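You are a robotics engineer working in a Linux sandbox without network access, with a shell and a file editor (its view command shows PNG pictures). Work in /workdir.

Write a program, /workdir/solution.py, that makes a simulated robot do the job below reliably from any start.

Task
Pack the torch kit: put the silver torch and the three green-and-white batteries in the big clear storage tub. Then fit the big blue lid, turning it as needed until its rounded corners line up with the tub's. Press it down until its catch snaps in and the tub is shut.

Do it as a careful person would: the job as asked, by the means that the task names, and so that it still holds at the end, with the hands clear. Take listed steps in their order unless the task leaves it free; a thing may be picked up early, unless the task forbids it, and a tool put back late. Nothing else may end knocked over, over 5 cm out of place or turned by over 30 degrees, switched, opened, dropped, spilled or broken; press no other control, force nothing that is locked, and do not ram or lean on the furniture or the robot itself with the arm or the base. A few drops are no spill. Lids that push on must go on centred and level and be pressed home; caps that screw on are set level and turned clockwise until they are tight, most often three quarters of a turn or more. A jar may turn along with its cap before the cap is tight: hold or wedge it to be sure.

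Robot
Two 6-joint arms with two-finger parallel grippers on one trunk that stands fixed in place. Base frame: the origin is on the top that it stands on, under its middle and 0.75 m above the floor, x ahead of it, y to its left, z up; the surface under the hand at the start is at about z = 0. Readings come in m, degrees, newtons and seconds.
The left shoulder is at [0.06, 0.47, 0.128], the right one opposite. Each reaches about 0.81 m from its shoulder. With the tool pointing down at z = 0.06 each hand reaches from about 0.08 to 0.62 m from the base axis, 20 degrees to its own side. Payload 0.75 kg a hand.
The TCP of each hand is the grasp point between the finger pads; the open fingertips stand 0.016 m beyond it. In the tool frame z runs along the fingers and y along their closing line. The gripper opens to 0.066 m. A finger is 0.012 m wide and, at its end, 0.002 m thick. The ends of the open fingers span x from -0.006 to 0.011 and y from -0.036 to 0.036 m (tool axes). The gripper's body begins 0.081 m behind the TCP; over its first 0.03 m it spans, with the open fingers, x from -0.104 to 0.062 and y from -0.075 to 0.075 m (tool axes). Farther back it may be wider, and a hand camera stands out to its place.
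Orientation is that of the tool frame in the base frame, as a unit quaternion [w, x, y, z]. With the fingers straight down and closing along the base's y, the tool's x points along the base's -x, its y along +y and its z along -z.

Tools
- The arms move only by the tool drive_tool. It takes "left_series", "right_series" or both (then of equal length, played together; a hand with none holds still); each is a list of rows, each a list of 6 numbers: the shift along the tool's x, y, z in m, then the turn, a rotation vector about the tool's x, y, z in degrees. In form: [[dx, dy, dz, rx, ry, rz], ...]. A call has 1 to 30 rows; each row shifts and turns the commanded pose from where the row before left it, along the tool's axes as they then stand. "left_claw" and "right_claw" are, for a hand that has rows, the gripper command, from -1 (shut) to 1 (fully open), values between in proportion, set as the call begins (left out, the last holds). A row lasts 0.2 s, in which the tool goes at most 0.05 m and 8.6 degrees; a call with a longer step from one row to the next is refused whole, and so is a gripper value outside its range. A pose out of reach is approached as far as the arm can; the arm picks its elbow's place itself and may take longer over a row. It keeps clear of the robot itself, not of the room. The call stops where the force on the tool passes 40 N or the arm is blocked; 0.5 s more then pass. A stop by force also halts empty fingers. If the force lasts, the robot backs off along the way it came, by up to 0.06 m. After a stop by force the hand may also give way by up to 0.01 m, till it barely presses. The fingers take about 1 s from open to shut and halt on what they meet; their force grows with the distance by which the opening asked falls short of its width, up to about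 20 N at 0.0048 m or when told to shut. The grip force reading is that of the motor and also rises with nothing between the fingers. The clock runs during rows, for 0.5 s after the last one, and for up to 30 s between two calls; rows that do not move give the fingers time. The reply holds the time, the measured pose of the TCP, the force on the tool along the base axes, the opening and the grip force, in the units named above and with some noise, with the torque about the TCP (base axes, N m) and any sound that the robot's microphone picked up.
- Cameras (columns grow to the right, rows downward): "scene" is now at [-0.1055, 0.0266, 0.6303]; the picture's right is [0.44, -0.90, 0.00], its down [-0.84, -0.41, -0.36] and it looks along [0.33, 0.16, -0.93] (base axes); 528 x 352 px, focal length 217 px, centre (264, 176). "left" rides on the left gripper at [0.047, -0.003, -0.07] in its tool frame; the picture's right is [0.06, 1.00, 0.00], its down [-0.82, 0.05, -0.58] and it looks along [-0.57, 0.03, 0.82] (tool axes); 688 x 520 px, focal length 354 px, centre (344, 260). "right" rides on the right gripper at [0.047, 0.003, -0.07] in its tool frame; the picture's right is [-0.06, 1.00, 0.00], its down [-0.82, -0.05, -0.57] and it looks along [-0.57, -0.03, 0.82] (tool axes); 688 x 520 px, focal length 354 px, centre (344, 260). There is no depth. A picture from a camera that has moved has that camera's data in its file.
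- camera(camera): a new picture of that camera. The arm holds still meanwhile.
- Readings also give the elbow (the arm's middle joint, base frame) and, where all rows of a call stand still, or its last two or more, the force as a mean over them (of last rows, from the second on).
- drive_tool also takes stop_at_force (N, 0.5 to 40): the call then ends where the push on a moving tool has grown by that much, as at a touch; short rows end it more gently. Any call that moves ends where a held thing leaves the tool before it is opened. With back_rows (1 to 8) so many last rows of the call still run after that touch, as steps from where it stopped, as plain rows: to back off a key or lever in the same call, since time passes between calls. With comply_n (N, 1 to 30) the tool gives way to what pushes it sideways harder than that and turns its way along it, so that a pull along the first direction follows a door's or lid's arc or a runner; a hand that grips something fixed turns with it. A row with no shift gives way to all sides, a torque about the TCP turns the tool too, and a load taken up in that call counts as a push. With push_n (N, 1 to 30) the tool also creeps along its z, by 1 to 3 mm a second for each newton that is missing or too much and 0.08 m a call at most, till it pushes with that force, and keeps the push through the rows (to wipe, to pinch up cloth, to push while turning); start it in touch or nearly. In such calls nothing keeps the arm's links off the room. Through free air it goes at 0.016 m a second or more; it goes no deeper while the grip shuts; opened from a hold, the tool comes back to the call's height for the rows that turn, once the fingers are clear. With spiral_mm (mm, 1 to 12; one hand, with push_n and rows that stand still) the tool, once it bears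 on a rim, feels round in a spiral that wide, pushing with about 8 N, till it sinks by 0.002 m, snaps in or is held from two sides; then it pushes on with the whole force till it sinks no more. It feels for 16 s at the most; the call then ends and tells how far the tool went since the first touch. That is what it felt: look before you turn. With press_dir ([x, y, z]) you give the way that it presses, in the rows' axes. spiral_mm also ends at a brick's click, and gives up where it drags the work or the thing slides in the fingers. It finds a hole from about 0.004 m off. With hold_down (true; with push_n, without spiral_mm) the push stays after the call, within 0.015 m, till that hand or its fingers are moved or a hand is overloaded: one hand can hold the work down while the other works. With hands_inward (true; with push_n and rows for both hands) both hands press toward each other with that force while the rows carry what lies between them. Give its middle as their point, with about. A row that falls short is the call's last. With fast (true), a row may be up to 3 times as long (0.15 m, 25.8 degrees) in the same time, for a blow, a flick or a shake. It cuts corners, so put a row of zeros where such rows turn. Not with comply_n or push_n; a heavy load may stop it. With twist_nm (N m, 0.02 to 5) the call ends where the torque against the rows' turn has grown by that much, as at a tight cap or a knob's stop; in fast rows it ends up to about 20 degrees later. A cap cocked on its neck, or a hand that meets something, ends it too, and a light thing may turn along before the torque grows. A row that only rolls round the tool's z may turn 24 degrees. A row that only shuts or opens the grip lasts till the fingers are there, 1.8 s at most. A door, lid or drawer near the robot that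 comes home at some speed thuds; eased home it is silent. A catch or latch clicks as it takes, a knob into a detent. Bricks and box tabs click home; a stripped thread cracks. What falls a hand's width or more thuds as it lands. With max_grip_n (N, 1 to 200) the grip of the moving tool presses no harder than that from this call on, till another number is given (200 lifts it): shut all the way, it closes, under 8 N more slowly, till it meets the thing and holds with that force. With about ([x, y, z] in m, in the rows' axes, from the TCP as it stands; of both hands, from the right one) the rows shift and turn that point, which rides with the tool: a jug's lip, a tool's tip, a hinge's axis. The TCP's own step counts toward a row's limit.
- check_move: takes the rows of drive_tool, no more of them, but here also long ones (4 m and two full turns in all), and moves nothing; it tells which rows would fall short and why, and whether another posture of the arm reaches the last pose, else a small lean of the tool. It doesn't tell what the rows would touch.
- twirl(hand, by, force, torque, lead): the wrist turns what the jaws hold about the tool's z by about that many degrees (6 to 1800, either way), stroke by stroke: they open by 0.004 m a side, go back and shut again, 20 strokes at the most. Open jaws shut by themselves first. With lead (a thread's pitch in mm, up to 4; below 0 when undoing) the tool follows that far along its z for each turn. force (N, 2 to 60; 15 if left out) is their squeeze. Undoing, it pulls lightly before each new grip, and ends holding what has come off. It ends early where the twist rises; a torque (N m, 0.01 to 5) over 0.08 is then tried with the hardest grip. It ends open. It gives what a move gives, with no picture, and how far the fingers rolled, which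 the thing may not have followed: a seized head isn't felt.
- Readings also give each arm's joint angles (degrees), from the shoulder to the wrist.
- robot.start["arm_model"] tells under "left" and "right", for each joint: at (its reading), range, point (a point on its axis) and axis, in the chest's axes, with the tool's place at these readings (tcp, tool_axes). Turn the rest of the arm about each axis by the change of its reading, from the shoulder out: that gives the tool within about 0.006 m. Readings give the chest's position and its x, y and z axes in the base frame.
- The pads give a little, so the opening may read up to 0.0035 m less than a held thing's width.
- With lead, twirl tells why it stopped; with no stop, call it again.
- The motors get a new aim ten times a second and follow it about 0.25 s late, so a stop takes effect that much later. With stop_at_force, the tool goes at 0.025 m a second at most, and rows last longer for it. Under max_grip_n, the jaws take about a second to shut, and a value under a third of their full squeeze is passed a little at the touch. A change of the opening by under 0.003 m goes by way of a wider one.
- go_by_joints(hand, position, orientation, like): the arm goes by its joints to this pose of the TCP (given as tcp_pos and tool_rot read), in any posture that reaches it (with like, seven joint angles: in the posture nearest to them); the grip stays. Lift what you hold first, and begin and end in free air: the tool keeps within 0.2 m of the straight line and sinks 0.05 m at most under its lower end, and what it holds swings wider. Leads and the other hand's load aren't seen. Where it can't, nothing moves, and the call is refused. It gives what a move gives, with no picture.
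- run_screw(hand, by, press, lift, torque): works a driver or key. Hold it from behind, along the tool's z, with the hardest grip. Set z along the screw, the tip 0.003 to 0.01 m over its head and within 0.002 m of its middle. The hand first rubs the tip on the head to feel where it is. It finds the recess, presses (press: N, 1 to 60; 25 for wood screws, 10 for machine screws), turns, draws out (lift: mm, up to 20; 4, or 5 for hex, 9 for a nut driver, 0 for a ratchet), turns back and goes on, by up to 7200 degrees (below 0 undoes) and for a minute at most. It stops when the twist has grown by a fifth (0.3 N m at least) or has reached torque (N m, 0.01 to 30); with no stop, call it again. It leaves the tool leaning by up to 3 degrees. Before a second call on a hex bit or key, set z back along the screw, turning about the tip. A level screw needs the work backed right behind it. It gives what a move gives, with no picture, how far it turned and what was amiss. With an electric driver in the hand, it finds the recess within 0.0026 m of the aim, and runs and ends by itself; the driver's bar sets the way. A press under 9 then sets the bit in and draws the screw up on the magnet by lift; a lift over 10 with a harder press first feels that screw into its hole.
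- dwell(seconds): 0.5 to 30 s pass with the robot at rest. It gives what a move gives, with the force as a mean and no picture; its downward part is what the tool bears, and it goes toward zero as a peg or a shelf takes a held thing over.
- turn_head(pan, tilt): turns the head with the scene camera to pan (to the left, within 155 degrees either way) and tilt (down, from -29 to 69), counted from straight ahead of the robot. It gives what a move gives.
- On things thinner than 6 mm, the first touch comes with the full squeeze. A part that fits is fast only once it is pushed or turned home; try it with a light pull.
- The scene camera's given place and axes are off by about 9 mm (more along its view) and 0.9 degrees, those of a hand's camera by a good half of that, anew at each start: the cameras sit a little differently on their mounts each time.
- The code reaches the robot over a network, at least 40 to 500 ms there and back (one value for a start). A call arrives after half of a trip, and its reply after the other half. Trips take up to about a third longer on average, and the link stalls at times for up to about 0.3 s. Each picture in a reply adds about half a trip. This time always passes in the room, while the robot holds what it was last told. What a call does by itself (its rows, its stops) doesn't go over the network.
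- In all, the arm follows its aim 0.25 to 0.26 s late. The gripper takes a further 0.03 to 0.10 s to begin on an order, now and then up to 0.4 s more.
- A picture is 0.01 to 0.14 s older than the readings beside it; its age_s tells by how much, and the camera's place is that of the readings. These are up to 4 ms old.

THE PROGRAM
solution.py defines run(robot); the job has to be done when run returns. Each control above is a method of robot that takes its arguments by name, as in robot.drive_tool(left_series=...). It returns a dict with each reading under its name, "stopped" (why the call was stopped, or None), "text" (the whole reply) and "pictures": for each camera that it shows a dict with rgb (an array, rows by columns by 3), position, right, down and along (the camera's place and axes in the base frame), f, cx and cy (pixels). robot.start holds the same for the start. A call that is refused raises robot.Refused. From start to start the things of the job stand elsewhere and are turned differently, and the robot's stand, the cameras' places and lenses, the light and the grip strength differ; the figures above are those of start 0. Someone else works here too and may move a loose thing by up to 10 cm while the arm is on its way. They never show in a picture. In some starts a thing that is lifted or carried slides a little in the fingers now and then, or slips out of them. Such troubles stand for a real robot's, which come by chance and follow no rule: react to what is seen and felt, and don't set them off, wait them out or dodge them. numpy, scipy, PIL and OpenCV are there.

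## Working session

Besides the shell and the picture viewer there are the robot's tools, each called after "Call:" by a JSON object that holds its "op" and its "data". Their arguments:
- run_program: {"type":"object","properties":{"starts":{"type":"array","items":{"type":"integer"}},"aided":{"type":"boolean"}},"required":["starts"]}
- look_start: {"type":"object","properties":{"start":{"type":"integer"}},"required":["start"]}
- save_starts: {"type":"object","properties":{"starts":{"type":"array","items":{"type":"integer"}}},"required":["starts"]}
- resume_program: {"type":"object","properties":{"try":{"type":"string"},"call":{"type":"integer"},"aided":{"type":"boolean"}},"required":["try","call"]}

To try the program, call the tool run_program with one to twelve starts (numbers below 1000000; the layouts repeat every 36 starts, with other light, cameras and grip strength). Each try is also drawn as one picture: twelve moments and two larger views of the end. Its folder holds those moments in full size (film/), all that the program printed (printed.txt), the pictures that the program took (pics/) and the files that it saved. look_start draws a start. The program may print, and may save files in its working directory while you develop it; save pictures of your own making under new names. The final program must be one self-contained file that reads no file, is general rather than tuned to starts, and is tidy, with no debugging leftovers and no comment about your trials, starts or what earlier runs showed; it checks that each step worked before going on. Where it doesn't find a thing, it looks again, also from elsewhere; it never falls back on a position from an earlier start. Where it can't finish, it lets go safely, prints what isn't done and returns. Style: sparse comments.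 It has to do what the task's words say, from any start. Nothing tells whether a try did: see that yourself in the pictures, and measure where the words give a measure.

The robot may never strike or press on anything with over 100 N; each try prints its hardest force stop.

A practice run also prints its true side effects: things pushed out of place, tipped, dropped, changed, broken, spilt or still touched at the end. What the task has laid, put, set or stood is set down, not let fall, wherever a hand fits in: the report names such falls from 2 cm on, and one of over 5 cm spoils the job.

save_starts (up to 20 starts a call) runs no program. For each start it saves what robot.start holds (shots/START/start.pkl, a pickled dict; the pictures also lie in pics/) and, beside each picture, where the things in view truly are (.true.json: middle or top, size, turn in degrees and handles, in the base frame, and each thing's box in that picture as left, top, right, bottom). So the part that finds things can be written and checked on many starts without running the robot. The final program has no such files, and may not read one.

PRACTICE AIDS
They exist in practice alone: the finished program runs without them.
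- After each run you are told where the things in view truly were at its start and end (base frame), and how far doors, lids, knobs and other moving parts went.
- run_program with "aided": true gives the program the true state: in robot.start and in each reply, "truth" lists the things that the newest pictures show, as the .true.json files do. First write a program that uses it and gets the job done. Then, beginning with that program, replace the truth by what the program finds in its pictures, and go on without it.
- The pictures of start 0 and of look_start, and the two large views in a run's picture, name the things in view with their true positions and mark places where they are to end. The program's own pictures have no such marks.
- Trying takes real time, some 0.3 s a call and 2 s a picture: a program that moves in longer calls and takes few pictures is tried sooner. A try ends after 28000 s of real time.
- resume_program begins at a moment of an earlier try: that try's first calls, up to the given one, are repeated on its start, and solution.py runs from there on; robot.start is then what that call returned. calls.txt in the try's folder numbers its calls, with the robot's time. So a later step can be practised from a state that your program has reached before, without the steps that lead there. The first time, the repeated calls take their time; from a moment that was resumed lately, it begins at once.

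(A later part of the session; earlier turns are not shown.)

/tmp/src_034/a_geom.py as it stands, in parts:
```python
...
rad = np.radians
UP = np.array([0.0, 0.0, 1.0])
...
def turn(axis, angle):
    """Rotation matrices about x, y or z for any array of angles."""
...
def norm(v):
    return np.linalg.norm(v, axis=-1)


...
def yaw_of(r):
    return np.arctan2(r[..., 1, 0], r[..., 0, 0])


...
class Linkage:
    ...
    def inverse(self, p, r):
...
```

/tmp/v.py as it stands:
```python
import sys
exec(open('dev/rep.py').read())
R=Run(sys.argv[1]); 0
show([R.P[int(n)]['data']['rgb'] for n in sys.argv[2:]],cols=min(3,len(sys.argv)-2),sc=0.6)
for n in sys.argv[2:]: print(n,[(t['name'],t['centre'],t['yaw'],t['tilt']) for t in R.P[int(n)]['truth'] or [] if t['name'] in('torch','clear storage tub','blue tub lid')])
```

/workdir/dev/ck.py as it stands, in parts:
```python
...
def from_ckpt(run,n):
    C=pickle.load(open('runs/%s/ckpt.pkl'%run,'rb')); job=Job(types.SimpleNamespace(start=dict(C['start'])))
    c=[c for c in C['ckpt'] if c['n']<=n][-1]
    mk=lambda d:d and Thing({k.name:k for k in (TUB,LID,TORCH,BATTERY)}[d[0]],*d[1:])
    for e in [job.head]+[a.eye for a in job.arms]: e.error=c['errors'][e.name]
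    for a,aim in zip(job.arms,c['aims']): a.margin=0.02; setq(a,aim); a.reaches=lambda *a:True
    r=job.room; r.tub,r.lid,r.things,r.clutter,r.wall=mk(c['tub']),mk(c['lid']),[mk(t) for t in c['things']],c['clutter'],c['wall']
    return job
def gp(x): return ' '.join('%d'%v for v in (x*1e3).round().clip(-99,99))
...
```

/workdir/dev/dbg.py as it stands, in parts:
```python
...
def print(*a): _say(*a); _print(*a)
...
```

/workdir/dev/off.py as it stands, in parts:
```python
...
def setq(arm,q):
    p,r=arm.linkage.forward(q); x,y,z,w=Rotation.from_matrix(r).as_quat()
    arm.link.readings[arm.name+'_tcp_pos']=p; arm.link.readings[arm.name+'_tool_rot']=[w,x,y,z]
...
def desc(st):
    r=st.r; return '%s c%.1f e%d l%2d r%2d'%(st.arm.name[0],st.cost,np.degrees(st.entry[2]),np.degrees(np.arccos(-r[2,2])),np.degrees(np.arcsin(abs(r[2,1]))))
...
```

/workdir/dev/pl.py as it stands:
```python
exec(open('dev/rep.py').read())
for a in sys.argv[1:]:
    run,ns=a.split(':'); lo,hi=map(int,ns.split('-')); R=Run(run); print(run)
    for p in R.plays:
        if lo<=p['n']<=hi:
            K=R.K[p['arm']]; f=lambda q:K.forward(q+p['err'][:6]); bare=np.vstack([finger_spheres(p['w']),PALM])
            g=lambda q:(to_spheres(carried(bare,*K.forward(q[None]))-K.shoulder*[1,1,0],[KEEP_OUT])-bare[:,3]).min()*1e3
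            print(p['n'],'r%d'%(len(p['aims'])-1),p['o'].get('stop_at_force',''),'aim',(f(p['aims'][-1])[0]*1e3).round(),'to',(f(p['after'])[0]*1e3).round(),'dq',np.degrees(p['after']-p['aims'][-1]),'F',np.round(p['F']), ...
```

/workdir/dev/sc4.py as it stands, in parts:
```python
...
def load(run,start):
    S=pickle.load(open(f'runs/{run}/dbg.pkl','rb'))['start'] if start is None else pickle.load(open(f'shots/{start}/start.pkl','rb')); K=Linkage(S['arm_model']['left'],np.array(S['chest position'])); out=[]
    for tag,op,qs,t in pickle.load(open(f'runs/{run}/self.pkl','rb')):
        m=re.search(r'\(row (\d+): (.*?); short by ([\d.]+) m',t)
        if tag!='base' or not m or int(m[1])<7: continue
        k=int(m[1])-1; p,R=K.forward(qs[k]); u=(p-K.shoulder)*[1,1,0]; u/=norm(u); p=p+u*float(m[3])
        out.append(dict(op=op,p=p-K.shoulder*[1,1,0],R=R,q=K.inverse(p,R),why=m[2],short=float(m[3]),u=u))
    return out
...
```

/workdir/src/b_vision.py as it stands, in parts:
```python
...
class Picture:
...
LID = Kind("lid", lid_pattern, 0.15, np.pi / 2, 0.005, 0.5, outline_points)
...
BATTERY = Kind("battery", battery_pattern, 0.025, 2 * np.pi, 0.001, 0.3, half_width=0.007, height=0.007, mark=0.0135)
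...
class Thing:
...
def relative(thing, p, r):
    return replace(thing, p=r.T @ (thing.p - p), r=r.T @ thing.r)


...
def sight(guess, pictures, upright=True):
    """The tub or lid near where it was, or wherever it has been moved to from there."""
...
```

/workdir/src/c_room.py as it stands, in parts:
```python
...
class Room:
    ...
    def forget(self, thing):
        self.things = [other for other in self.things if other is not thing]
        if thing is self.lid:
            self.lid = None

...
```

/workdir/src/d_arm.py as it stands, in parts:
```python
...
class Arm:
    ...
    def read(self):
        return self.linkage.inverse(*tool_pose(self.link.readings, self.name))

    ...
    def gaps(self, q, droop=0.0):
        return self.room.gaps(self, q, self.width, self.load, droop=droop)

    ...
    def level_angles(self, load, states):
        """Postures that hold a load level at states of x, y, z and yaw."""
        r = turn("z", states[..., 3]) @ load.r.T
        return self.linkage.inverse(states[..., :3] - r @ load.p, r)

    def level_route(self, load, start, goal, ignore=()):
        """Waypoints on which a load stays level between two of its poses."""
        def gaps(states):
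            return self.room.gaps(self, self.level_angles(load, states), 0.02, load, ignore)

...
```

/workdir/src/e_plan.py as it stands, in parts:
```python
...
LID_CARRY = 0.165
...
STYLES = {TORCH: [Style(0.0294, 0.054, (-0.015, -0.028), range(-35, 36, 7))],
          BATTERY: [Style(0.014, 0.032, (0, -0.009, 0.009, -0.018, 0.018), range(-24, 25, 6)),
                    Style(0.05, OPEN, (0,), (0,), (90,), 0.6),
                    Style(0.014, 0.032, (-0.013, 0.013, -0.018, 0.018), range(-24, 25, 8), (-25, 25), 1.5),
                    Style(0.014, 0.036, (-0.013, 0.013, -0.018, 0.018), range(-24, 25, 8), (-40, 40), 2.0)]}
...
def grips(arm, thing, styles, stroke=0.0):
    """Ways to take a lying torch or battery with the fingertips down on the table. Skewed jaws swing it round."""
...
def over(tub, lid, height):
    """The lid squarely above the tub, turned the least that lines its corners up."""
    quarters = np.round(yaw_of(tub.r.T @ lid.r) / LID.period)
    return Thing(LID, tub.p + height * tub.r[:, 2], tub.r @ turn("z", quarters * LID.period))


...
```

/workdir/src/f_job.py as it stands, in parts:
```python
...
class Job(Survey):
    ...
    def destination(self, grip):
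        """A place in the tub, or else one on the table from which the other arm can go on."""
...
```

```bash
cd /workdir; sed -n 47,125p runs/037_start29/log.txt | cut -c1-200; sed -n 43,52p runs/037_start16/log.txt | cut -c1-200;  sed -n 48,57p runs/037_start32/log.txt | cut -c1-200
```

```text
[ 793 #296]  misfit 0.13 [ 9.7 13.4] seen [ -8.   -1.1 136.1] tw [3.4 0.8 4.5] sc 64/260 TRUE [ -7.   0. 136.] yaw 5 tilt 3
[ 797 #300]  misfit 0.13 [8.7 9.2] seen [ -7.6  -0.2 134.4] tw [2.2 0.6 3.1] sc 67/260 TRUE [ -7.   0. 134.] yaw 4 tilt 2
[ 801 #304]  misfit 0.13 [9.2 5.8] seen [ -7.8  -0.7 132.6] tw [ 1.5 -0.   3.7] sc 65/260 TRUE [ -7.   0. 133.] yaw 4 tilt 1
[ 805 #308]  misfit 0.13 [ 9.6 21.8] seen [ -8.3   0.6 108.5] tw [ 0.1 -0.2  3.2] sc 83/260 TRUE [ -8.   1. 108.] yaw 4 tilt 0
[ 808 #309] STOP stopped in row 1 (right hand): the held thing left the tool; the commanded pose is now the measured one
[ 808 #309] drive trouble stopped in row 1 (right hand): the held thing left the tool; the commanded pose is now the measured one aim [ 64.7   6.4  97.8 -32.1  69.   90.5] read [ 64.3   9.1 101.9 -33.
[ 808 #309] Setback: stopped in row 1 (right hand): the held thing left the tool; the commanded pose is now the measured one
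[ 808 #309] recover
[ 831 #316] locate lid at [300. -61. 109.] err [ 5.5 -1.9  1.4] yaw 0.1 sc 202.00 tilt 0 [{'name': 'blue tub lid', 'centre': [0.295, -0.059, 0.115], 'size': [0.257, 0.257, 0.014], 'yaw': -85.0, 'tilt'
[ 831 #316]  pinch right elbow 106 c0.2 lean 30 roll 11 [   4.3 -122.7   20.6] aside [-0.  0.  0.] seat right elbow 104 c0.2 lean 30 roll 12 [  -3.2 -122.7  120.6]
[ 852 #322]  reference [0.3 3.  1.2] [ 0.7 -0.3 -0.1] 29.0
[ 878 #335]  took w 0.0160 from-plan [ 0.8  1.  -5.8] lid at [299. -61. 151.] err [ 4.4 -2.7 -6.4] yaw -0.5 sc 202.00
[ 879 #338]  held lid at [301. -62. 171.] err [ 5.9 -3.4 -0.2] yaw -0.3 sc 106.00 tilt 5 true [5] w 0.0160
[ 883 #342]  misfit 0.165 [6.1 7.4] seen [ -6.9  -1.8 161.1] tw [-1.7  0.3  0.2] sc 59/29 TRUE [ -1.   2. 163.] yaw -2 tilt 1
[ 890 #348]  misfit 0.13 [ 8.8 14.6] seen [ -7.4  -1.4 133.1] tw [ 2.9 -4.7  4.1] sc 86/29 TRUE [ -3.   2. 137.] yaw 2 tilt 6
[ 894 #352]  tub moved 9.2 tub at [303. -59.  -0.] err [ 4.6  0.  -0. ] yaw 0.8 sc 97.00
[ 894 #352]  pinch right elbow 106 c0.2 lean 30 roll 11 [   7.3 -120.5  -13.8] aside [-0.  0.  0.] seat right elbow 87 c0.1 lean 20 roll 1 [   5.  -114.6  127.7]
[ 898 #356]  reference [-0.5 -1.5 -1.6] [ 0.5 -0.2 -1.1] 101.0
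[ 901 #357] STOP stopped in row 3 (right hand): the held thing left the tool; the commanded pose is now the measured one
[ 901 #357] drive trouble stopped in row 3 (right hand): the held thing left the tool; the commanded pose is now the measured one aim [ 56.8   4.1  96.5 -13.3  64.2  65. ] read [ 56.2   6.2  96.9 -13.
[ 901 #357] Setback: stopped in row 3 (right hand): the held thing left the tool; the commanded pose is now the measured one
[ 901 #357] recover
[ 925 #365] locate lid at [301. -51. 109.] err [ 5.3 -1.2  0.9] yaw 0.5 sc 196.00 tilt 1 [{'name': 'blue tub lid', 'centre': [0.296, -0.05, 0.115], 'size': [0.257, 0.257, 0.014], 'yaw': -86.0, 'tilt':
[ 925 #365]  pinch right elbow 99 c0.2 lean 29 roll 11 [-121.6  -16.    21. ] aside [-0.  0.  0.] seat right elbow 100 c0.2 lean 30 roll 11 [-121.6  -17.   120.5]
[ 941 #370]  reference [ 1.3 -2.2 -0.4] [-0.1 -1.2 -0.4] 46.0
[ 968 #383]  took w 0.0165 from-plan [-0.8  4.6 -1. ] lid at [300. -52. 150.] err [ 1.9 -2.4  7.6] yaw -0.2 sc 196.00
[ 969 #386]  held lid at [302. -54. 157.] err [ 4.2 -4.1 -0.9] yaw 0.5 sc 97.00 tilt 4 true [4] w 0.0164
[ 973 #390]  misfit 0.165 [4.7 6.7] seen [ -3.7   4.9 161.3] tw [0.6 1.3 0.4] sc 56/46 TRUE [ -2.   5. 162.] yaw 2 tilt 0
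[ 978 #395]  misfit 0.13 [ 0.3 12.6] seen [ -2.8   0.6 135.7] tw [-0.1 -3.3  0.2] sc 64/46 TRUE [ -2.   1. 136.] yaw 2 tilt 4
[ 983 #399]  misfit 0.13 [ 0.2 12. ] seen [ -2.6   0.2 134.8] tw [-0.2 -3.5 -0. ] sc 63/46 TRUE [ -2.   1. 135.] yaw 1 tilt 4
[ 989 #405]  misfit 0.13 [2.5 5.9] seen [ -2.4  -1.4 132.5] tw [-0.2 -1.6 -1.3] sc 66/46 TRUE [ -2.  -1. 133.] yaw 0 tilt 3
[ 995 #410]  misfit 0.113 [ 2.7 10.5] seen [ -2.4  -1.9 116.7] tw [-2.  -2.5 -1. ] sc 67/46 TRUE [ -2.  -1. 117.] yaw 0 tilt 4
[1001 #415]  misfit 0.113 [ 2.7 13.6] seen [ -2.2  -1.9 116.1] tw [-4.5 -2.1 -1. ] sc 66/46 TRUE [ -2.  -1. 117.] yaw 0 tilt 6
[1006 #420]  misfit 0.113 [ 2.8 14. ] seen [ -2.2  -2.1 115.7] tw [-4.9 -2.2 -1. ] sc 64/46 TRUE [ -2.  -1. 116.] yaw 0 tilt 6
[1011 #425]  misfit 0.113 [ 3.  16.4] seen [ -2.4  -2.1 115.8] tw [-6.2 -1.9 -1.3] sc 68/46 TRUE [ -2.  -1. 116.] yaw -1 tilt 7
[1017 #430]  misfit 0.113 [ 3.  15.6] seen [ -2.3  -2.1 116. ] tw [-5.7 -1.8 -1.2] sc 66/46 TRUE [ -2.  -1. 116.] yaw -1 tilt 7
[1022 #435]  misfit 0.113 [ 2.9 13.7] seen [ -2.3  -2.2 115.4] tw [-5.  -2.  -0.8] sc 66/46 TRUE [ -2.  -1. 116.] yaw 0 tilt 6
[1032 #442]  laid pos-plan [0.1 0.1 1.7] lean 57 F [-10.3, -3.1, 7.8]
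[1038 #448]  misfit 0.113 [1.4 4.2] seen [ -1.8  -0.9 112.1] tw [-1.3 -0.9 -0.2] sc 70/46 TRUE [ -2.   0. 112.] yaw 1 tilt 3
[1043 #453]  misfit 0.113 [1.3 3.9] seen [ -1.8  -0.8 112.4] tw [-1.4 -0.6 -0.2] sc 69/46 TRUE [ -2.   1. 112.] yaw 1 tilt 3
[1049 #458]  misfit 0.113 [1.1 4.3] seen [ -1.8  -0.2 113.2] tw [-2.  -0.  -0.6] sc 69/46 TRUE [ -2.   2. 113.] yaw 1 tilt 3
[1054 #463]  misfit 0.113 [ 0.8 15.3] seen [ -1.8  -0.5 104.3] tw [-0.7  3.1  0. ] sc 75/46 TRUE [ -2.   1. 105.] yaw 1 tilt 3
[1060 #468]  misfit 0.113 [ 1.  15.7] seen [ -2.9  -0.3 104.8] tw [-0.2  3.6  0.1] sc 74/46 TRUE [ -2.   1. 105.] yaw 2 tilt 3
[1065 #473]  misfit 0.113 [ 2.2 16.2] seen [ -4.3   0.8 105.7] tw [ 0.1  4.2 -0.2] sc 77/46 TRUE [ -2.   1. 106.] yaw 1 tilt 3
[1067 #474] STOP stopped in row 2 (right hand): the held thing left the tool; the commanded pose is now the measured one
[1067 #474] drive trouble stopped in row 2 (right hand): the held thing left the tool; the commanded pose is now the measured one aim [  56.9    4.1  127.7  103.2   32.8 -136. ] read [  56.8    4.7  1
[1067 #474] Setback: stopped in row 2 (right hand): the held thing left the tool; the commanded pose is now the measured one
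[1067 #474] recover
[1097 #483] locate lid at [302. -59. 101.] err [ 5.6 -2.1  1.4] yaw 0.1 sc 201.00 tilt 0 [{'name': 'blue tub lid', 'centre': [0.296, -0.057, 0.107], 'size': [0.257, 0.257, 0.014], 'yaw': -86.0, 'tilt'
[1097 #483]  pinch right elbow 106 c0.7 lean 30 roll 11 [   2.1 -122.7   20.7] aside [-0.  0.  0.] seat right elbow 104 c0.2 lean 30 roll 11 [   3.8 -122.7  120.6]
[1119 #489]  reference [-3.3  8.9  8.6] [-0.9 -1.4  0.2] 36.0
[1144 #502]  took w 0.0164 from-plan [ 1.   2.2 -2.5] lid at [299. -57. 142.] err [ 3.5 -3.5 -1.3] yaw -0.3 sc 201.00
[1145 #505]  held lid at [298. -58. 165.] err [ 5.7 -4.5 -1. ] yaw 0.1 sc 105.00 tilt 1 true [1] w 0.0164
[1150 #510]  misfit 0.165 [2.1 0.9] seen [ -5.1   1.  165.2] tw [ 0.2 -0.3 -0. ] sc 46/36 TRUE [ -3.  10. 176.] yaw 2 tilt 2
[1156 #516]  misfit 0.13 [4.7 3.5] seen [  0.    5.5 132.6] tw [ 0.4 -0.1 -0.1] sc 83/36 TRUE [  1.  12. 142.] yaw 2 tilt 2
[1160 #520]  misfit 0.13 [0.4 1.3] seen [ -3.3   2.3 130.8] tw [ 0.2 -0.  -0.1] sc 86/36 TRUE [ -2.  10. 141.] yaw 1 tilt 2
[1167 #525]  misfit 0.113 [0.6 2.4] seen [ -2.4   2.2 114.5] tw [ 0.4 -0.1 -0. ] sc 78/36 TRUE [ -2.   9. 124.] yaw 2 tilt 2
[1177 #532]  laid pos-plan [-0.6  0.1 -4.2] lean 30 F [-3.0, -5.6, 1.8]
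[1182 #536]  misfit 0.1 [12.5  7.5] seen [ -6.8  10.5 106.7] tw [ 0.1 -0.3  0.1] sc 80/97 TRUE [ -3.   8. 108.] yaw 2 tilt 0
[1206 #543] locate lid at [297. -49. 109.] err [ 5.5 -2.6  1. ] yaw -0.3 sc 202.00 tilt 0 [{'name': 'blue tub lid', 'centre': [0.292, -0.046, 0.115], 'size': [0.257, 0.257, 0.014], 'yaw': -85.0, 'tilt
[1206 #543]  pinch right elbow 99 c0.5 lean 30 roll 11 [-121.5  -16.7   21.2] aside [-0.  0.  0.] seat right elbow 100 c0.3 lean 30 roll 11 [-121.6  -16.9  120.6]
[1227 #548]  tub moved 7.6 tub at [300. -55.  -0.] err [ 4.9 -1.2 -0. ] yaw -0.3 sc 68.00
[1227 #548]  reference [ 0.2 -1.8 -1. ] [-0.6 -0.3  0.3] 60.0
[1257 #563]  took w 0.0165 from-plan [-1.2  1.2 -4.5] lid at [294. -50. 154.] err [ 3.3  2.5 -6. ] yaw 2.6 sc 202.00
[1258 #566]  held lid at [296. -57. 178.] err [ 4.7 -4.1  0.9] yaw 1.2 sc 94.00 tilt 2 true [2] w 0.0165
[1262 #570]  misfit 0.165 [3.8 1.7] seen [  1.6   2.2 166.4] tw [ 0.1  0.  -2.4] sc 48/60 TRUE [  3.   2. 166.] yaw -2 tilt 1
[1265 #573]  misfit 0.13 [1.8 0.8] seen [  0.8   1.2 129.8] tw [ 0.2 -0.2  0.4] sc 61/60 TRUE [  1.   1. 129.] yaw 1 tilt 1
[1271 #578]  misfit 0.113 [0.7 1.4] seen [ -1.1   1.  113.5] tw [ 0.3 -0.3  0.3] sc 76/60 TRUE [ -1.   1. 114.] yaw 0 tilt 1
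[1281 #585]  laid pos-plan [ 0.3  1.2 -0.1] lean 29 F [-4.4, -8.9, 2.4]
[1286 #589]  misfit 0.1 [0.9 1.6] seen [-0.3  0.5 99.6] tw [ 0.6 -0.1 -0.4] sc 87/68 TRUE [  0.   0. 100.] yaw 0 tilt 0
[1302 #594] ['heard: snap']
[1308 #598]  press 22 [301.8 -53.8 120.7] [-6.0, -9.1, -3.1]
[1317 #602]  misfit 0.1 [2.2 0.5] seen [-0.6  1.9 99.8] tw [-0.1 -0.1 -0.3] sc 71/68 TRUE [  0.   0. 100.] yaw 0 tilt 0
[1317 #602] recover
[1326 #604] The tub is shut.
[1326 #604] end rss 466 MB cpu 190 s
[ 652 #270]  stock hidden 0 ['torch at [300. -54.  18.] err [13.6 -1.4 -4. ] yaw 1.4 sc 0.67', 'battery at [364. -38.   7.] err [ 5.2  1.3 -4. ] yaw 1.1 sc 0.82', 'battery at [333.  -6.   7.] err [ 5.
[ 652 #270]  pinch right elbow 143 c0.3 lean 30 roll 12 [  -6.1 -122.6   20.6] aside [-9. 12.  0.] seat right elbow 104 c0.1 lean 30 roll 12 [  -6.7 -122.6  120.6]
[ 669 #275]  reference [ 0.8 -0.4 -1.4] [ 0.5 -0.3  0.6] 245.0
[ 695 #291]  took w 0.0164 from-plan [-8.1 11.8  0.9] lid at [ 287. -345.   50.] err [ 8.  -2.8  0.6] yaw 5.0 sc 114.00
[ 699 #294]  held lid at [ 291. -349.  162.] err [11.7 -6.9 -0.6] yaw -0.4 sc 122.00 tilt 3 true [3] w 0.0163
[ 699 #294] Setback: no free way for the lid
[ 699 #294] recover
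[ 732 #310] locate lid at [ 293. -347.    0.] err [11.  -4.1  0. ] yaw 1.2 sc 186.00 tilt 0 [{'name': 'blue tub lid', 'centre': [0.282, -0.343, 0.007], 'size': [0.257, 0.257, 0.014], 'yaw': -90.0, 'ti
[ 732 #310]  pinch right elbow 145 c0.2 lean 30 roll 12 [  -3.9 -122.7   20.6] aside [-3.  6.  0.] seat right elbow 104 c0.3 lean 30 roll 12 [  -6.7 -122.6  120.6]
[ 751 #316]  reference [ 0.2 -0.1 -2.1] [ 0.5 -0.4  0.4] 269.0
[ 728 #305]  stock hidden 0 ['torch at [ 304. -109.   18.] err [ 4.7  6.7 -4. ] yaw 1.8 sc 0.77', 'battery at [350. -57.   7.] err [-1.4  2.2 -4. ] yaw 2.4 sc 0.79', 'battery at [ 269. -168.    7.] er
[ 728 #305]  pinch right elbow 142 c0.6 lean 30 roll 12 [  -6.8 -122.6   20.6] aside [ 0. 18.  0.] seat right elbow 111 c0.2 lean 30 roll 11 [  -1.3 -122.7  120.6]
[ 746 #310]  reference [ 0.9  1.  -1.3] [ 0.4 -0.4 -1.3] 237.0
[ 770 #325]  took w 0.0161 from-plan [-0.4 17.6  1.1] lid at [ 287. -371.   52.] err [-0.7  2.   0.8] yaw 1.7 sc 92.00
[ 773 #328]  held lid at [ 294. -379.  160.] err [ 6.7 -4.7 -4.2] yaw -0.9 sc 113.00 tilt 1 true [2] w 0.0161
[ 773 #328] Setback: no free way for the lid
[ 773 #328] recover
[ 808 #344] locate lid at [ 295. -373.    0.] err [2.7 2.2 0. ] yaw 0.3 sc 156.00 tilt 0 [{'name': 'blue tub lid', 'centre': [0.292, -0.375, 0.007], 'size': [0.257, 0.257, 0.014], 'yaw': -90.0, 'tilt'
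[ 808 #344]  pinch right elbow 143 c0.4 lean 30 roll 12 [  -5.9 -122.6   20.6] aside [-3.  0.  0.] seat right elbow 111 c0.2 lean 30 roll 12 [  -1.3 -122.7  120.6]
[ 825 #350]  reference [ 0.6  0.5 -1.4] [ 0.3 -0.5 -1. ] 258.0
```

```bash
cd /workdir; sed -n 39,47p runs/037_start29/log.txt | cut -c1-200; python dev/pl.py 037_start29:268-309 | cut -c1-160; python /tmp/v.py 037_start29 296 308 321 369 488 547 | cut -c1-10 >/dev/null
```

```text
[ 677 #245]  took w 0.0127 from-plan [ 1.3 -3.1  0.4] battery at [109.  50.  57.] err [ 3.5 -4.6  0.1] yaw 0.5 sc 0.76
[ 699 #254]  laid pos-plan [-0.4 -2.4 -0.9] lean 18 F [-6.9, 14.2, 9.2]
[ 718 #259]  stock hidden 0 ['torch at [306. -71.  18.] err [ 5.  -0.4 -4. ] yaw -0.7 sc 0.71', 'battery at [ 356. -112.    7.] err [ 9.4 -4.8 -4. ] yaw 1.8 sc 0.82', 'battery at [252. -42.   7.] err 
[ 718 #259]  pinch right elbow 145 c0.4 lean 30 roll 12 [  -5.3 -122.6   20.6] aside [-6.  0.  0.] seat right elbow 104 c0.1 lean 30 roll 12 [  -3.3 -122.7  120.6]
[ 738 #264]  reference [ 1.8  0.4 -0.7] [ 0.4 -0.2 -0. ] 260.0
[ 768 #281]  took w 0.0158 from-plan [-3.1 -5.4  2.8] lid at [ 294. -333.   52.] err [ 8.9 -4.4  3.2] yaw 0.4 sc 97.00
[ 772 #284]  held lid at [ 290. -338.  160.] err [ 5.1 -7.1 -1.2] yaw 0.4 sc 109.00 tilt 1 true [2] w 0.0158
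[ 787 #290]  misfit 0.165 [7.7 9.2] seen [ -6.5   2.7 168.8] tw [-0.   2.6  1.5] sc 62/260 TRUE [ -6.   4. 169.] yaw 2 tilt 3
[ 793 #296]  misfit 0.13 [ 9.7 13.4] seen [ -8.   -1.1 136.1] tw [3.4 0.8 4.5] sc 64/260 TRUE [ -7.   0. 136.] yaw 5 tilt 3
037_start29
270 r6 20 aim [ 287. -450.   39.] to [ 288. -450.   41.] dq [-0.6  0.  -0.3  1.1  0.6 -1.2] F [-0. -3.  6.] w34.7 ko 24/26 
271 r5 20 aim [ 286. -450.   24.] to [ 288. -449.   26.] dq [-0.1 -0.  -0.5 -0.7  0.7  0.5] F [ 1. -1.  6.] w34.7 ko 19/22 
272 r5 13 aim [ 286. -452.   16.] to [ 288. -452.   24.] dq [ 0.4 -2.1 -0.7 -6.6  1.2  7.2] F [ 4.  2. -2.] w34.3 ko 18/21 row 4 (right hand):
273 r3 26 aim [ 286. -452.   17.] to [ 288. -452.   24.] dq [ 0.6 -2.  -0.3 -4.6  0.4  5.7] F [-4. -3.  4.] w34.6 ko 18/20 row 3 (right hand):
274 r5  aim [ 288. -452.   24.] to [ 288. -452.   23.] dq [ 0.2  0.1 -0.1 -0.6 -0.1  0.6] F [-1. -2.  0.] w23.7 ko 20/20 
275 r3 13 aim [ 293. -453.   20.] to [ 288. -452.   22.] dq [ 0.7 -1.8  0.5 -4.8  0.2  5.8] F [ 3.  1. -1.] w23.2 ko 24/20 row 3 (right hand):
276 r3 26 aim [ 292. -451.   20.] to [ 291. -453.   22.] dq [-0.8 -1.1  0.4  0.8  0.3 -1.4] F [-17.  -0.  14.] w23.6 ko 23/23 
277 r2  aim [ 291. -453.   22.] to [ 292. -455.   23.] dq [-1.   0.2 -0.1  1.6  0.6 -2.6] F [6. 2. 1.] w23.6 ko 23/24 
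278 r2  aim [ 292. -455.   23.] to [ 291. -456.   23.] dq [-0.8 -0.   0.   0.2  0.6 -0.8] F [2. 3. 0.] w23.6 ko 24/24 
279 r5  aim [ 292. -455.   23.] to [ 292. -456.   23.] dq [-0.9 -0.1  0.1  0.4  0.6 -1.2] F [ 2.  0. -0.] w15.8 ko 24/24 
280 r2  aim [ 290. -455.   33.] to [ 285. -456.   27.] dq [-0.4  0.7  0.8  1.1 -0.2 -1.4] F [ 1.  0. -8.] w15.8 ko 25/20 
281 r7  aim [ 288. -455.   79.] to [ 286. -456.   73.] dq [ 0.2  1.1  0.5 -0.2 -0.7  0.3] F [  3.  -2. -10.] w15.8 ko 45/42 
282 r15  aim [ 286. -457.  192.] to [ 285. -458.  186.] dq [-0.6  0.9  0.5  0.3  0.1 -0.7] F [ 3.  0. -8.] w15.8 ko 133/129 
285 r2  aim [ 283. -456.  187.] to [ 283. -456.  187.] dq [-0.3  1.  -0.6  0.4  0.8 -0.4] F [ 8. -2.  4.] w15.8 ko 126/127 
286 r30  aim [ 304. -182.  196.] to [ 303. -184.  193.] dq [-0.1 -0.   0.4  0.1  0.2 -0.8] F [ -6. -11.  -5.] w15.7 ko 222/220 
287 r1  aim [ 307. -181.  196.] to [ 304. -182.  192.] dq [ 0.3  0.4  0.1  0.1  0.8 -0.6] F [-10. -10.  -3.] w16.0 ko 223/221 
291 r2  aim [ 304. -185.  153.] to [ 305. -185.  155.] dq [-0.2  0.  -0.3  0.2  0.1 -0.4] F [-1.  1.  5.] w15.4 ko 191/193 
292 r2  aim [ 309. -185.  158.] to [ 306. -185.  151.] dq [ 0.4  0.5  0.7 -0.2 -0.6  0.2] F [ -9. -10.  -4.] w15.3 ko 195/191 
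293 r2  aim [ 307. -186.  167.] to [ 307. -186.  153.] dq [ 0.1  2.   0.2 -0.2  0.1  0.2] F [-2. -0. -8.] w15.3 ko 197/193 
294 r2  aim [ 304. -186.  164.] to [ 307. -185.  153.] dq [-0.4  2.1 -0.7  0.1  0.5 -0.2] F [ 4.  8. -1.] w15.3 ko 193/193 
297 r2  aim [ 305. -182.  160.] to [ 305. -183.  156.] dq [-0.1  0.2  0.5 -0.  -0.4 -0.2] F [ -5. -10.  -3.] w15.4 ko 201/198 
298 r2  aim [ 307. -184.  159.] to [ 305. -184.  155.] dq [ 0.3  0.6  0.   0.1  0.3 -0.1] F [ -8. -10.  -3.] w15.1 ko 200/199 
301 r2  aim [ 305. -182.  160.] to [ 305. -182.  156.] dq [-0.2  0.6 -0.   0.7  0.  -0.9] F [ -6. -10.  -2.] w15.1 ko 205/204 
302 r2  aim [ 305. -187.  167.] to [ 305. -183.  155.] dq [ 0.2  2.4 -0.7  0.3  0.5 -0.3] F [-2. 10. -0.] w15.3 ko 204/204 
305 r2  aim [ 305. -181.  161.] to [ 305. -181.  156.] dq [ 0.   0.3  0.5 -0.3 -0.5 -0.1] F [ -6. -11.  -3.] w15.4 ko 211/208 
306 r2  aim [ 306. -183.  160.] to [ 305. -181.  156.] dq [ 0.5  0.6  0.2 -0.6 -0.   0.4] F [ -8. -10.  -2.] w15.3 ko 210/209 
309 r2  aim [ 307. -185.  194.] to [ 309. -184.  157.] dq [-0.4  2.6  4.2 -1.2 -5.6  1.1] F [2. 5. 4.] w0.1 ko 229/210 row 1 (right hand):
```

View /tmp/a.png

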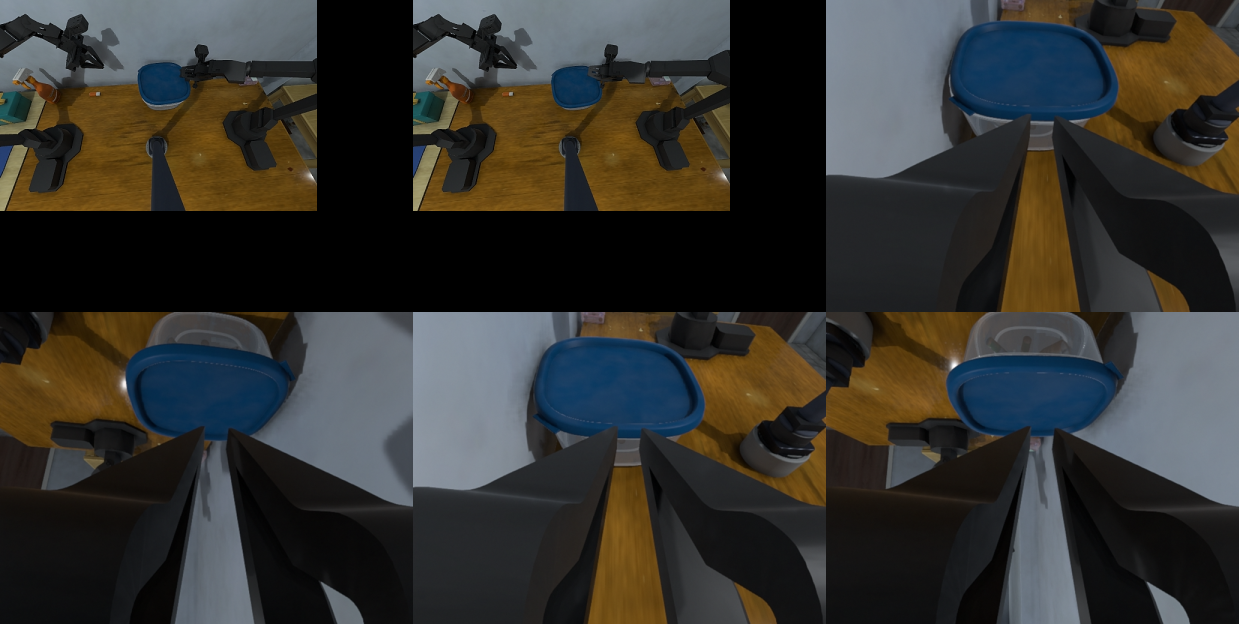

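```bash
cd /workdir; for r in runs/0{29,33,34,37}*/; do echo -n "$(basename $r) "; grep -h bearings $r/log.txt | sed -E 's/.*tub at \[ *([-0-9.]+) +([-0-9.]+).*err \[ *([-0-9.]+) +([-0-9.]+).*wall ([0-9.]+).*/\1 \3 \5/' | awk '{printf "%d(%+.0f) wall %.0f rel %.0f; ", $1-$2, $2, $3*1000, $3*1000-$2}'; done | fold -w 220; echo; python dev/pl.py 037_start31:100-116 | cut -c1-170; python /tmp/v.py 037_start31 99 102 118 >/dev/null
```

```text
029_start10 290(-3) wall 429 rel 432; 029_start14 290(+4) wall 435 rel 431; 029_start15 256(+4) wall 433 rel 429; 029_start17 208(-1) wall 427 rel 428; 029_start19 228(-8) wall 425 rel 433; 029_start22 266(+1) wall 431 r
el 430; 029_start3 290(+6) wall 435 rel 429; 029_start30 265(+8) wall 437 rel 429; 029_start34 289(+6) wall 435 rel 429; 029_start48 229(+2) wall 381 rel 380; 029_start8 208(-1) wall 381 rel 382; 029_start9 207(+6) wall 
433 rel 427; 033_start0 247(+2) wall 431 rel 429; 033_start1 190(+0) wall 429 rel 429; 033_start10 290(-4) wall 427 rel 431; 033_start15 255(+4) wall 433 rel 429; 033_start34 290(+6) wall 435 rel 429; 033_start35 203(+3)
 wall 385 rel 382; 033_start5 239(-2) wall 379 rel 381; 033_start9 206(+3) wall 431 rel 428; 034_start1 191(-1) wall 427 rel 428; 034_start15 256(+3) wall 431 rel 428; 034_start18 290(+9) wall 437 rel 428; 034_start20 24
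4(+3) wall 435 rel 432; 034_start24 289(+11) wall 437 rel 426; 034_start26 230(+6) wall 437 rel 431; 034_start35 203(+3) wall 385 rel 382; 034_start5 239(-4) wall 377 rel 381; 037_start16 289(+10) wall 437 rel 426; 037_s
tart21 290(+3) wall 435 rel 432; 037_start23 211(-2) wall 425 rel 427; 037_start27 290(+2) wall 433 rel 431; 037_start28 290(-2) wall 427 rel 429; 037_start29 301(+4) wall 435 rel 431; 037_start31 290(+3) wall 433 rel 43
0; 037_start32 289(+1) wall 429 rel 428; 
037_start31
100 r3  aim [344. 260. 205.] to [345. 258. 188.] dq [-0.2  2.6  0.2 -0.   0.1 -0.4] F [ 1. -3. -4.] w36.0 ko 245/240 
101 r13  aim [362. 252.  86.] to [358. 253.  79.] dq [-0.3  1.   0.2 -0.3  0.4 -0.4] F [-10.  11.   1.] w36.0 ko 230/227 
103 r10 20 aim [365. 285.  42.] to [365. 282.  39.] dq [-0.3  0.9 -0.7 -0.1  0.2  0.2] F [ 3. -4.  6.] w36.0 ko 196/198 
104 r7 20 aim [367. 295.  27.] to [367. 293.  25.] dq [-0.3  0.7 -0.5  0.1  0.2 -0.1] F [ 3. -4.  6.] w35.7 ko 187/188 
105 r5 13 aim [367. 299.  19.] to [367. 297.  24.] dq [-0.5 -0.  -0.8  0.1  1.6  0.3] F [-9. 10. -0.] w35.7 ko 183/186 row 5 (left hand): 
106 r4 26 aim [366. 298.  19.] to [365. 296.  23.] dq [-0.6  0.1 -0.9 -0.2  1.7  0.4] F [-7. -0. 13.] w34.7 ko 183/185 
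107 r2  aim [365. 296.  23.] to [364. 296.  24.] dq [ 0.   0.1 -0.2 -0.1  0.3 -0. ] F [-8. 10.  3.] w35.9 ko 185/186 
108 r2  aim [364. 296.  24.] to [365. 296.  24.] dq [-0.   0.3 -0.4 -0.   0.6  0.1] F [-6.  9.  2.] w36.0 ko 186/187 
109 r5  aim [364. 296.  24.] to [364. 295.  23.] dq [ 0.   0.4 -0.6 -0.6  0.6  0.5] F [-9.  9.  1.] w20.6 ko 186/187 
110 r4 13 aim [367. 299.  19.] to [369. 295.  21.] dq [-0.2  0.7 -1.5 -0.5  1.3  0.6] F [ 3. -5.  7.] w20.7 ko 183/188 
111 r2  aim [369. 295.  21.] to [369. 295.  20.] dq [ 0.   0.3 -0.3 -0.1  0.4 -0. ] F [-9. 11.  4.] w20.6 ko 188/189 
112 r5  aim [369. 295.  21.] to [368. 294.  19.] dq [-0.1  0.8 -0.6 -0.2  0.8  0. ] F [-8. 10.  0.] w0.1 ko 188/189 
114 r4  aim [369. 295.  21.] to [368. 294.  19.] dq [-0.1  0.8 -0.7 -0.2  0.7 -0.2] F [-1.  1.  2.] w11.9 ko 188/189 
115 r12  aim [368. 296. 182.] to [369. 292. 166.] dq [-0.1  2.8 -0.3 -0.5  0.  -0.2] F [-1.  2. -8.] w11.9 ko 247/243 
116 r1  aim [368. 296. 182.] to [369. 292. 168.] dq [-0.1  2.5 -0.3 -0.4  0.1  0.3] F [ 0.  0. -7.] w65.9 ko 229/226 
```

View /tmp/a.png

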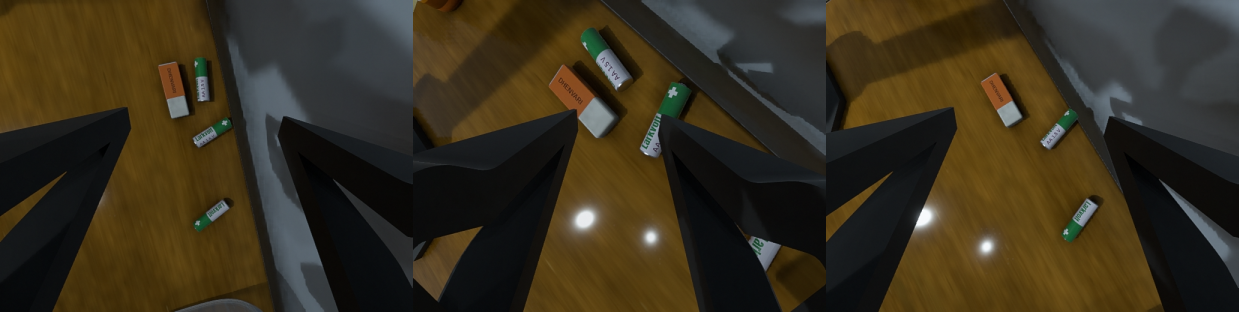

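```bash
cd /workdir; cat dev/ck.py; cat dev/lay.py; ls shots | tr '\n' ' '
```

```text
exec(open('dev/off.py').read().split("if __name__")[0])
import types
def from_ckpt(run,n):
    C=pickle.load(open('runs/%s/ckpt.pkl'%run,'rb')); job=Job(types.SimpleNamespace(start=dict(C['start'])))
    c=[c for c in C['ckpt'] if c['n']<=n][-1]
    mk=lambda d:d and Thing({k.name:k for k in (TUB,LID,TORCH,BATTERY)}[d[0]],*d[1:])
    for e in [job.head]+[a.eye for a in job.arms]: e.error=c['errors'][e.name]
    for a,aim in zip(job.arms,c['aims']): a.margin=0.02; setq(a,aim); a.reaches=lambda *a:True
    r=job.room; r.tub,r.lid,r.things,r.clutter,r.wall=mk(c['tub']),mk(c['lid']),[mk(t) for t in c['things']],c['clutter'],c['wall']
    return job
def gp(x): return ' '.join('%d'%v for v in (x*1e3).round().clip(-99,99))
if __name__=='__main__':
  for a in sys.argv[1:]:
    run,n,x,y=a.split(':'); job=from_ckpt(run,int(n)); L=job.arms[0]; room=job.room; P=np.array([float(x),float(y),7])/1e3
    th=min(room.things,key=lambda t:norm(t.p-P)); th.p=P; print(a,'yaw %d'%np.degrees(yaw_of(th.r)))
    t0=time.time(); w=job.plan_shove(th,[t for t in job.loose() if t.kind is BATTERY and t is not th])
    if w:
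        g,S=w; t=absolute(g.load,S.p,S.r); u=S.stroke/norm(S.stroke); sh=np.vstack([np.linspace(0,w,9) for w in (S.lead,S.stroke)])
        print('  shove',desc(g.station),desc(S),'skew %d'%np.degrees(np.arccos(min(1,abs(t.r[:,0]@th.r[:,0])))),(S.p*1e3).round(),(S.stroke*1e3).round(),gp(room.gaps(L,L.linkage.inverse(S.p+sh,S.r),g.width,g.load,[th,g.thing],True).min(0)),'%.0fs'%(time.time()-t0))
    g=job.plan_drag(th)
    if g: print('  grip',desc(g.station),g.opening,gp(room.gaps(L,L.linkage.inverse(g.station.p,g.station.r)[None],g.opening,None,[th],True)[0]))
import json,numpy as np,glob
def things(s):
    T=[]
    for f in glob.glob(f'shots/{s}/pics/*.true.json'):
        for t in json.load(open(f))['things']:
            if 'centre' in t and not any(u['name']==t['name'] and u['centre']==t['centre'] for u in T): T.append(t)
    return T
STARTS=list(range(12))+[48]+list(range(13,36))
if __name__=='__main__':
  for s in STARTS:
    T=things(s)
    g=lambda n:''.join('%3d,%4d,%4d|'%(t['centre'][0]*1e3,t['centre'][1]*1e3,t.get('yaw',999)) for t in T if n in t['name'] and (n!='battery' or t['name']==n) and (n!='lid' or 'tub' in t['name']))
    print('%2d'%(s%36),g('storage'),'L',g('lid'),'T',g('torch'),'B',g('battery'),'E',g('eraser')[:8],'S',g('spray')[:8])
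0 1 10 1009 109 11 13 14 15 16 17 18 19 2 20 21 22 23 24 25 26 27 28 29 3 30 31 32 33 34 35 36 37 4 48 5 6 7 73 8 84 9 
```

```bash
cd /workdir; cat dev/off.py; cat > /tmp/t3.py <<'EOF'
exec(open('dev/ck.py').read().split("if __name__")[0])
job=from_ckpt('037_start31',94); room=job.room; L=job.arms[0]
print([(t.kind.name,(t.p*1e3).round(),int(np.degrees(yaw_of(t.r)))) for t in room.things]); print([(len(c),(c[:,:2].min(0)*1e3).round(),(c[:,:2].max(0)*1e3).round()) for c in room.clutter],room.wall)
th=min(room.things,key=lambda t:norm(t.p[:2]-[.375,.32])); th.p[:2]=.375,.323
nb=min(room.things,key=lambda t:norm(t.p[:2]-[.375,.257]))
for rm in (0,1):
  if rm: room.forget(nb)
  for st in STYLES[BATTERY]:
    G=sorted(grips(L,th,[st]),key=lambda g:g.station.cost); print(st.opening,st.twists,len(G))
    for g in G[:2]:
        S=g.station; pl=job.destination(g); print('   ',desc(S),gp(room.gaps(L,L.linkage.inverse(S.p,S.r)[None],g.opening,None,[th],True)[0]),pl and desc(pl))
EOF
python /tmp/t3.py
```

```text
import pickle,sys,time,glob
exec(''.join(open(f).read() for f in sorted(glob.glob('src/[a-f]_*.py'))))
sys.path.insert(0,'dev'); from lay import things,STARTS
np.set_printoptions(precision=3, suppress=True, linewidth=200)
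class FakeLink:
    def __init__(s,S): s.readings=dict(S)
def setq(arm,q):
    p,r=arm.linkage.forward(q); x,y,z,w=Rotation.from_matrix(r).as_quat()
    arm.link.readings[arm.name+'_tcp_pos']=p; arm.link.readings[arm.name+'_tool_rot']=[w,x,y,z]
def world(s):
    S=pickle.load(open(f'shots/{s}/start.pkl','rb')); T=things(s)
    link=FakeLink(S); room=Room(); rng=np.random.default_rng(0)
    room.arms=[Arm(h,link,room,rng) for h in('left','right')]
    mk=lambda k,t,z:Thing(k,np.array([*t['centre'][:2],z]),turn('z',rad(t['yaw'])))
    room.wall=0.38 if s%36 in(5,8,12) else 0.43
    for t in T:
        n=t['name']
        if 'storage' in n: room.tub=mk(TUB,t,0)
        if n=='blue tub lid': room.lid=mk(LID,t,0)
        if n=='torch': room.things.append(mk(TORCH,t,.018))
        if n=='battery' and t['centre'][1]>0: room.things.append(mk(BATTERY,t,.007))
        if n=='eraser': room.clutter.append(np.array([[*(np.array(t['centre'])+heading(rad(t['yaw']))*u)[:2],0.003,0.013] for u in np.linspace(-.035,.035,5)]))
        if n=='surface spray bottle': room.clutter.append(np.array([[t['centre'][0]+.01,t['centre'][1],z,r] for z,r in((.03,.045),(.075,.045),(.12,.045),(.18,.065))]))
    if room.lid is None: room.lid=Thing(LID,room.tub.p*[1,1,0]+[0.01,-0.29,0],np.eye(3))
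    for a in room.arms: setq(a,REST); a.margin=0.02
    return room
def desc(st):
    r=st.r; return '%s c%.1f e%d l%2d r%2d'%(st.arm.name[0],st.cost,np.degrees(st.entry[2]),np.degrees(np.arccos(-r[2,2])),np.degrees(np.arcsin(abs(r[2,1]))))
def job_for(s):
    room=world(s); job=Job.__new__(Job); job.room=room; job.arms=room.arms; job.rng=room.arms[0].rng; job.tries=Counter()
    for a in room.arms: a.reaches=lambda *a:True
    return job
if __name__=='__main__':
  for s in ([int(a) for a in sys.argv[1:]] or STARTS):
    job=job_for(s); room=job.room; t0=time.time(); out='%2d'%(s%36)
    for _ in range(8):
        if not job.loose(): break
        th=min(job.loose(),key=lambda t:(t.kind is BATTERY,job.closest(t.p).radius(t.p))); plan=job.plan_move(th,job.destination)
        if th.kind is BATTERY and job.closest(th.p).radius(th.p)<CRAMPED and (not plan or plan[0].station.cost>3.2):
            w=job.plan_shove(th,[t for t in job.loose() if t.kind is BATTERY and t is not th])
            if w:
                g,S=w; u=S.stroke/norm(S.stroke); out+=' | SHOVE(%s) %.1f'%(plan and '%.1f'%plan[0].station.cost,S.cost)
                th.p=th.p+S.stroke-0.008*u; out+=' %s'%((th.p[:2]*1e3).round()); continue
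            out+=' | NOSHOVE'
        if not plan: out+=' | NONE'; room.forget(th); continue
        g,P=plan
        room.forget(th); room.put(absolute(g.load,P.p,P.r))
        out+=' | %s%s >%s%s'%(desc(g.station),{.066:"E",.03:"s",.034:"S"}.get(g.opening,""),'' if job.in_tub(room.things[-1]) else 'RELAY',desc(P)[1:])
    try: g,seat=job.plan_lid([g for a in job.arms for g in pinches(a,room.lid)]); out+=' | LID %s >%s'%(desc(g.station),desc(seat)[1:])
    except Trouble: out+=' | LID NONE'
    print(out,'%.0fs'%(time.time()-t0),flush=True)Traceback (most recent call last):
  File "/tmp/t3.py", line 1, in <module>
    exec(open('dev/ck.py').read().split("if __name__")[0])
    ~~~~^^^^^^^^^^^^^^^^^^^^^^^^^^^^^^^^^^^^^^^^^^^^^^^^^^
  File "<string>", line 1
    exec(open('dev/off.py').read().split("
                                         ^
SyntaxError: unterminated string literal (detected at line 1)
```

```bash
cd /workdir; sed -i '1s/.*/exec(open("dev\/ck.py").read().rsplit("if __name__",1)[0])/' /tmp/t3.py; python /tmp/t3.py
```

```text
[('battery', array([351., 155.,   7.]), -157), ('battery', array([381., 321.,   7.]), 80), ('battery', array([377., 257.,   7.]), 16), ('torch', array([281., -71.,  18.]), -46)]
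[(4, array([323., 530.]), array([323., 530.])), (21, array([341., 297.]), array([386., 342.])), (4, array([316., 527.]), array([316., 527.])), (21, array([332., 288.]), array([386., 342.]))] 0.4329999999999997
0.032 (0,) 0
0.066 (90,) 0
0.032 (-25, 25) 0
0.036 (-40, 40) 0
0.032 (0,) 0
0.066 (90,) 0
0.032 (-25, 25) 0
0.036 (-40, 40) 5
    l c7.2 e88 l41 r24 99 38 99 34 25 87 94 3 l c3.5 e55 l12 r 1
    l c8.0 e90 l47 r24 99 38 99 16 36 73 94 3 l c3.8 e61 l20 r 1
```

```bash
cd /workdir; cat > /tmp/t4.py <<'EOF'
exec(open("dev/ck.py").read().rsplit("if __name__",1)[0])
for run,n in (('037_start16',294),('037_start32',328)):
    job=from_ckpt(run,n); room=job.room; R=job.arms[1]
    D=pickle.load(open(f'runs/{run}/dbg.pkl','rb'))
    for a in job.arms: setq(a,[p for p in D['plays'] if p['n']<=n and p['arm']==a.name][-1]['after'])
    pics=[p for p in D['pics'] if n-3<p['n']<=n]; eyes={e.name:e for e in [job.head]+[a.eye for a in job.arms]}
    P=[Picture(eyes[p['cam']],p['data']) for p in pics]; t=[t for t in pics[-1]['truth'] if t['name']=='blue tub lid'][0]
    lid=sight(Thing(LID,np.array(t['centre'])-0.007*UP,turn('z',rad(t['yaw']))),P,False); del D
    R.load=relative(lid,*R.pose); room.lid=None; R.link.readings['right_width']=0.016
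    goal=over(room.tub,lid,LID_CARRY); ends=np.array([[*lid.p,yaw_of(lid.r)],[*goal.p,yaw_of(goal.r)]])
    q=R.level_angles(R.load,ends); print(run,np.degrees(R.q).round(),np.degrees(q).round(),np.degrees(R.linkage.high).round()); print(gp(R.gaps(R.q[None])[0])); [print(gp(g)) for g in room.gaps(R,q,0.02,R.load)]
    print([bool(R.level_route(R.load,lid,goal)) for _ in range(3)])
EOF
python /tmp/t4.py
```

```text
037_start16 [-17. -30. 127.  22.  62. -24.] [[-16. -29. 126.  22.  64. -23.]
 [ 57.   1. 104. -16.  51.  62.]] [172.  78. 164. 172. 123. 172.]
99 38 99 99 20 72 70 99
99 38 99 99 20 73 71 99
99 38 99 99 10 56 95 99
[True, True, True]
037_start32 [-26. -31. 127.  25.  64. -32.] [[-25. -31. 127.  24.  64. -30.]
 [ 57.  -7. 111. -21.  52.  66.]] [172.  78. 164. 172. 123. 172.]
99 38 99 99 12 66 64 99
99 38 99 99 12 64 64 99
99 38 99 99 6 55 94 99
[True, True, True]
```

```bash
cd /workdir; python - <<'EOF'
import glob,re
for f in sorted(glob.glob('runs/0[23][3479]*/log.txt')):
    if f<'runs/029': continue
    seq=[(m[1],max(float(m[2]),float(m[3]))) for m in re.finditer(r'misfit (0\.1\d+) \[ *([\d.]+) +([\d.]+) *\]',open(f).read())]
    if any(a[0]==b[0]==c[0] and c[1]>5 for a,b,c in zip(seq,seq[1:],seq[2:])) : print(f,' '.join('%s:%.0f'%(h[2:],e) for h,e in seq))
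EOF
grep -h "reference" runs/0{29,33,34,37}*/log.txt | awk '{print $NF}' | sort -n | tr '\n' ' '
```

```text
runs/033_start34/log.txt 165:11 13:3 113:3 113:2 113:10 113:2 113:11 113:1 113:9 113:2 113:1
runs/034_start24/log.txt 165:6 13:1 113:2 113:2 113:2 113:2 113:2 113:4 113:2 113:6 113:2 113:2 113:1 113:3 113:2
runs/037_start29/log.txt 165:9 13:13 13:9 13:9 13:22 165:7 13:15 165:7 13:13 13:12 13:6 113:10 113:14 113:14 113:16 113:16 113:14 113:4 113:4 113:4 113:15 113:16 113:16 165:2 13:5 13:1 113:2 165:4 13:2 113:1
22.0 29.0 36.0 46.0 58.0 60.0 101.0 105.0 165.0 205.0 207.0 212.0 213.0 217.0 224.0 237.0 239.0 240.0 241.0 242.0 245.0 246.0 248.0 250.0 252.0 252.0 253.0 253.0 253.0 253.0 258.0 259.0 260.0 260.0 260.0 262.0 269.0 269.0 269.0 272.0 275.0 278.0 287.0 289.0 292.0 
```

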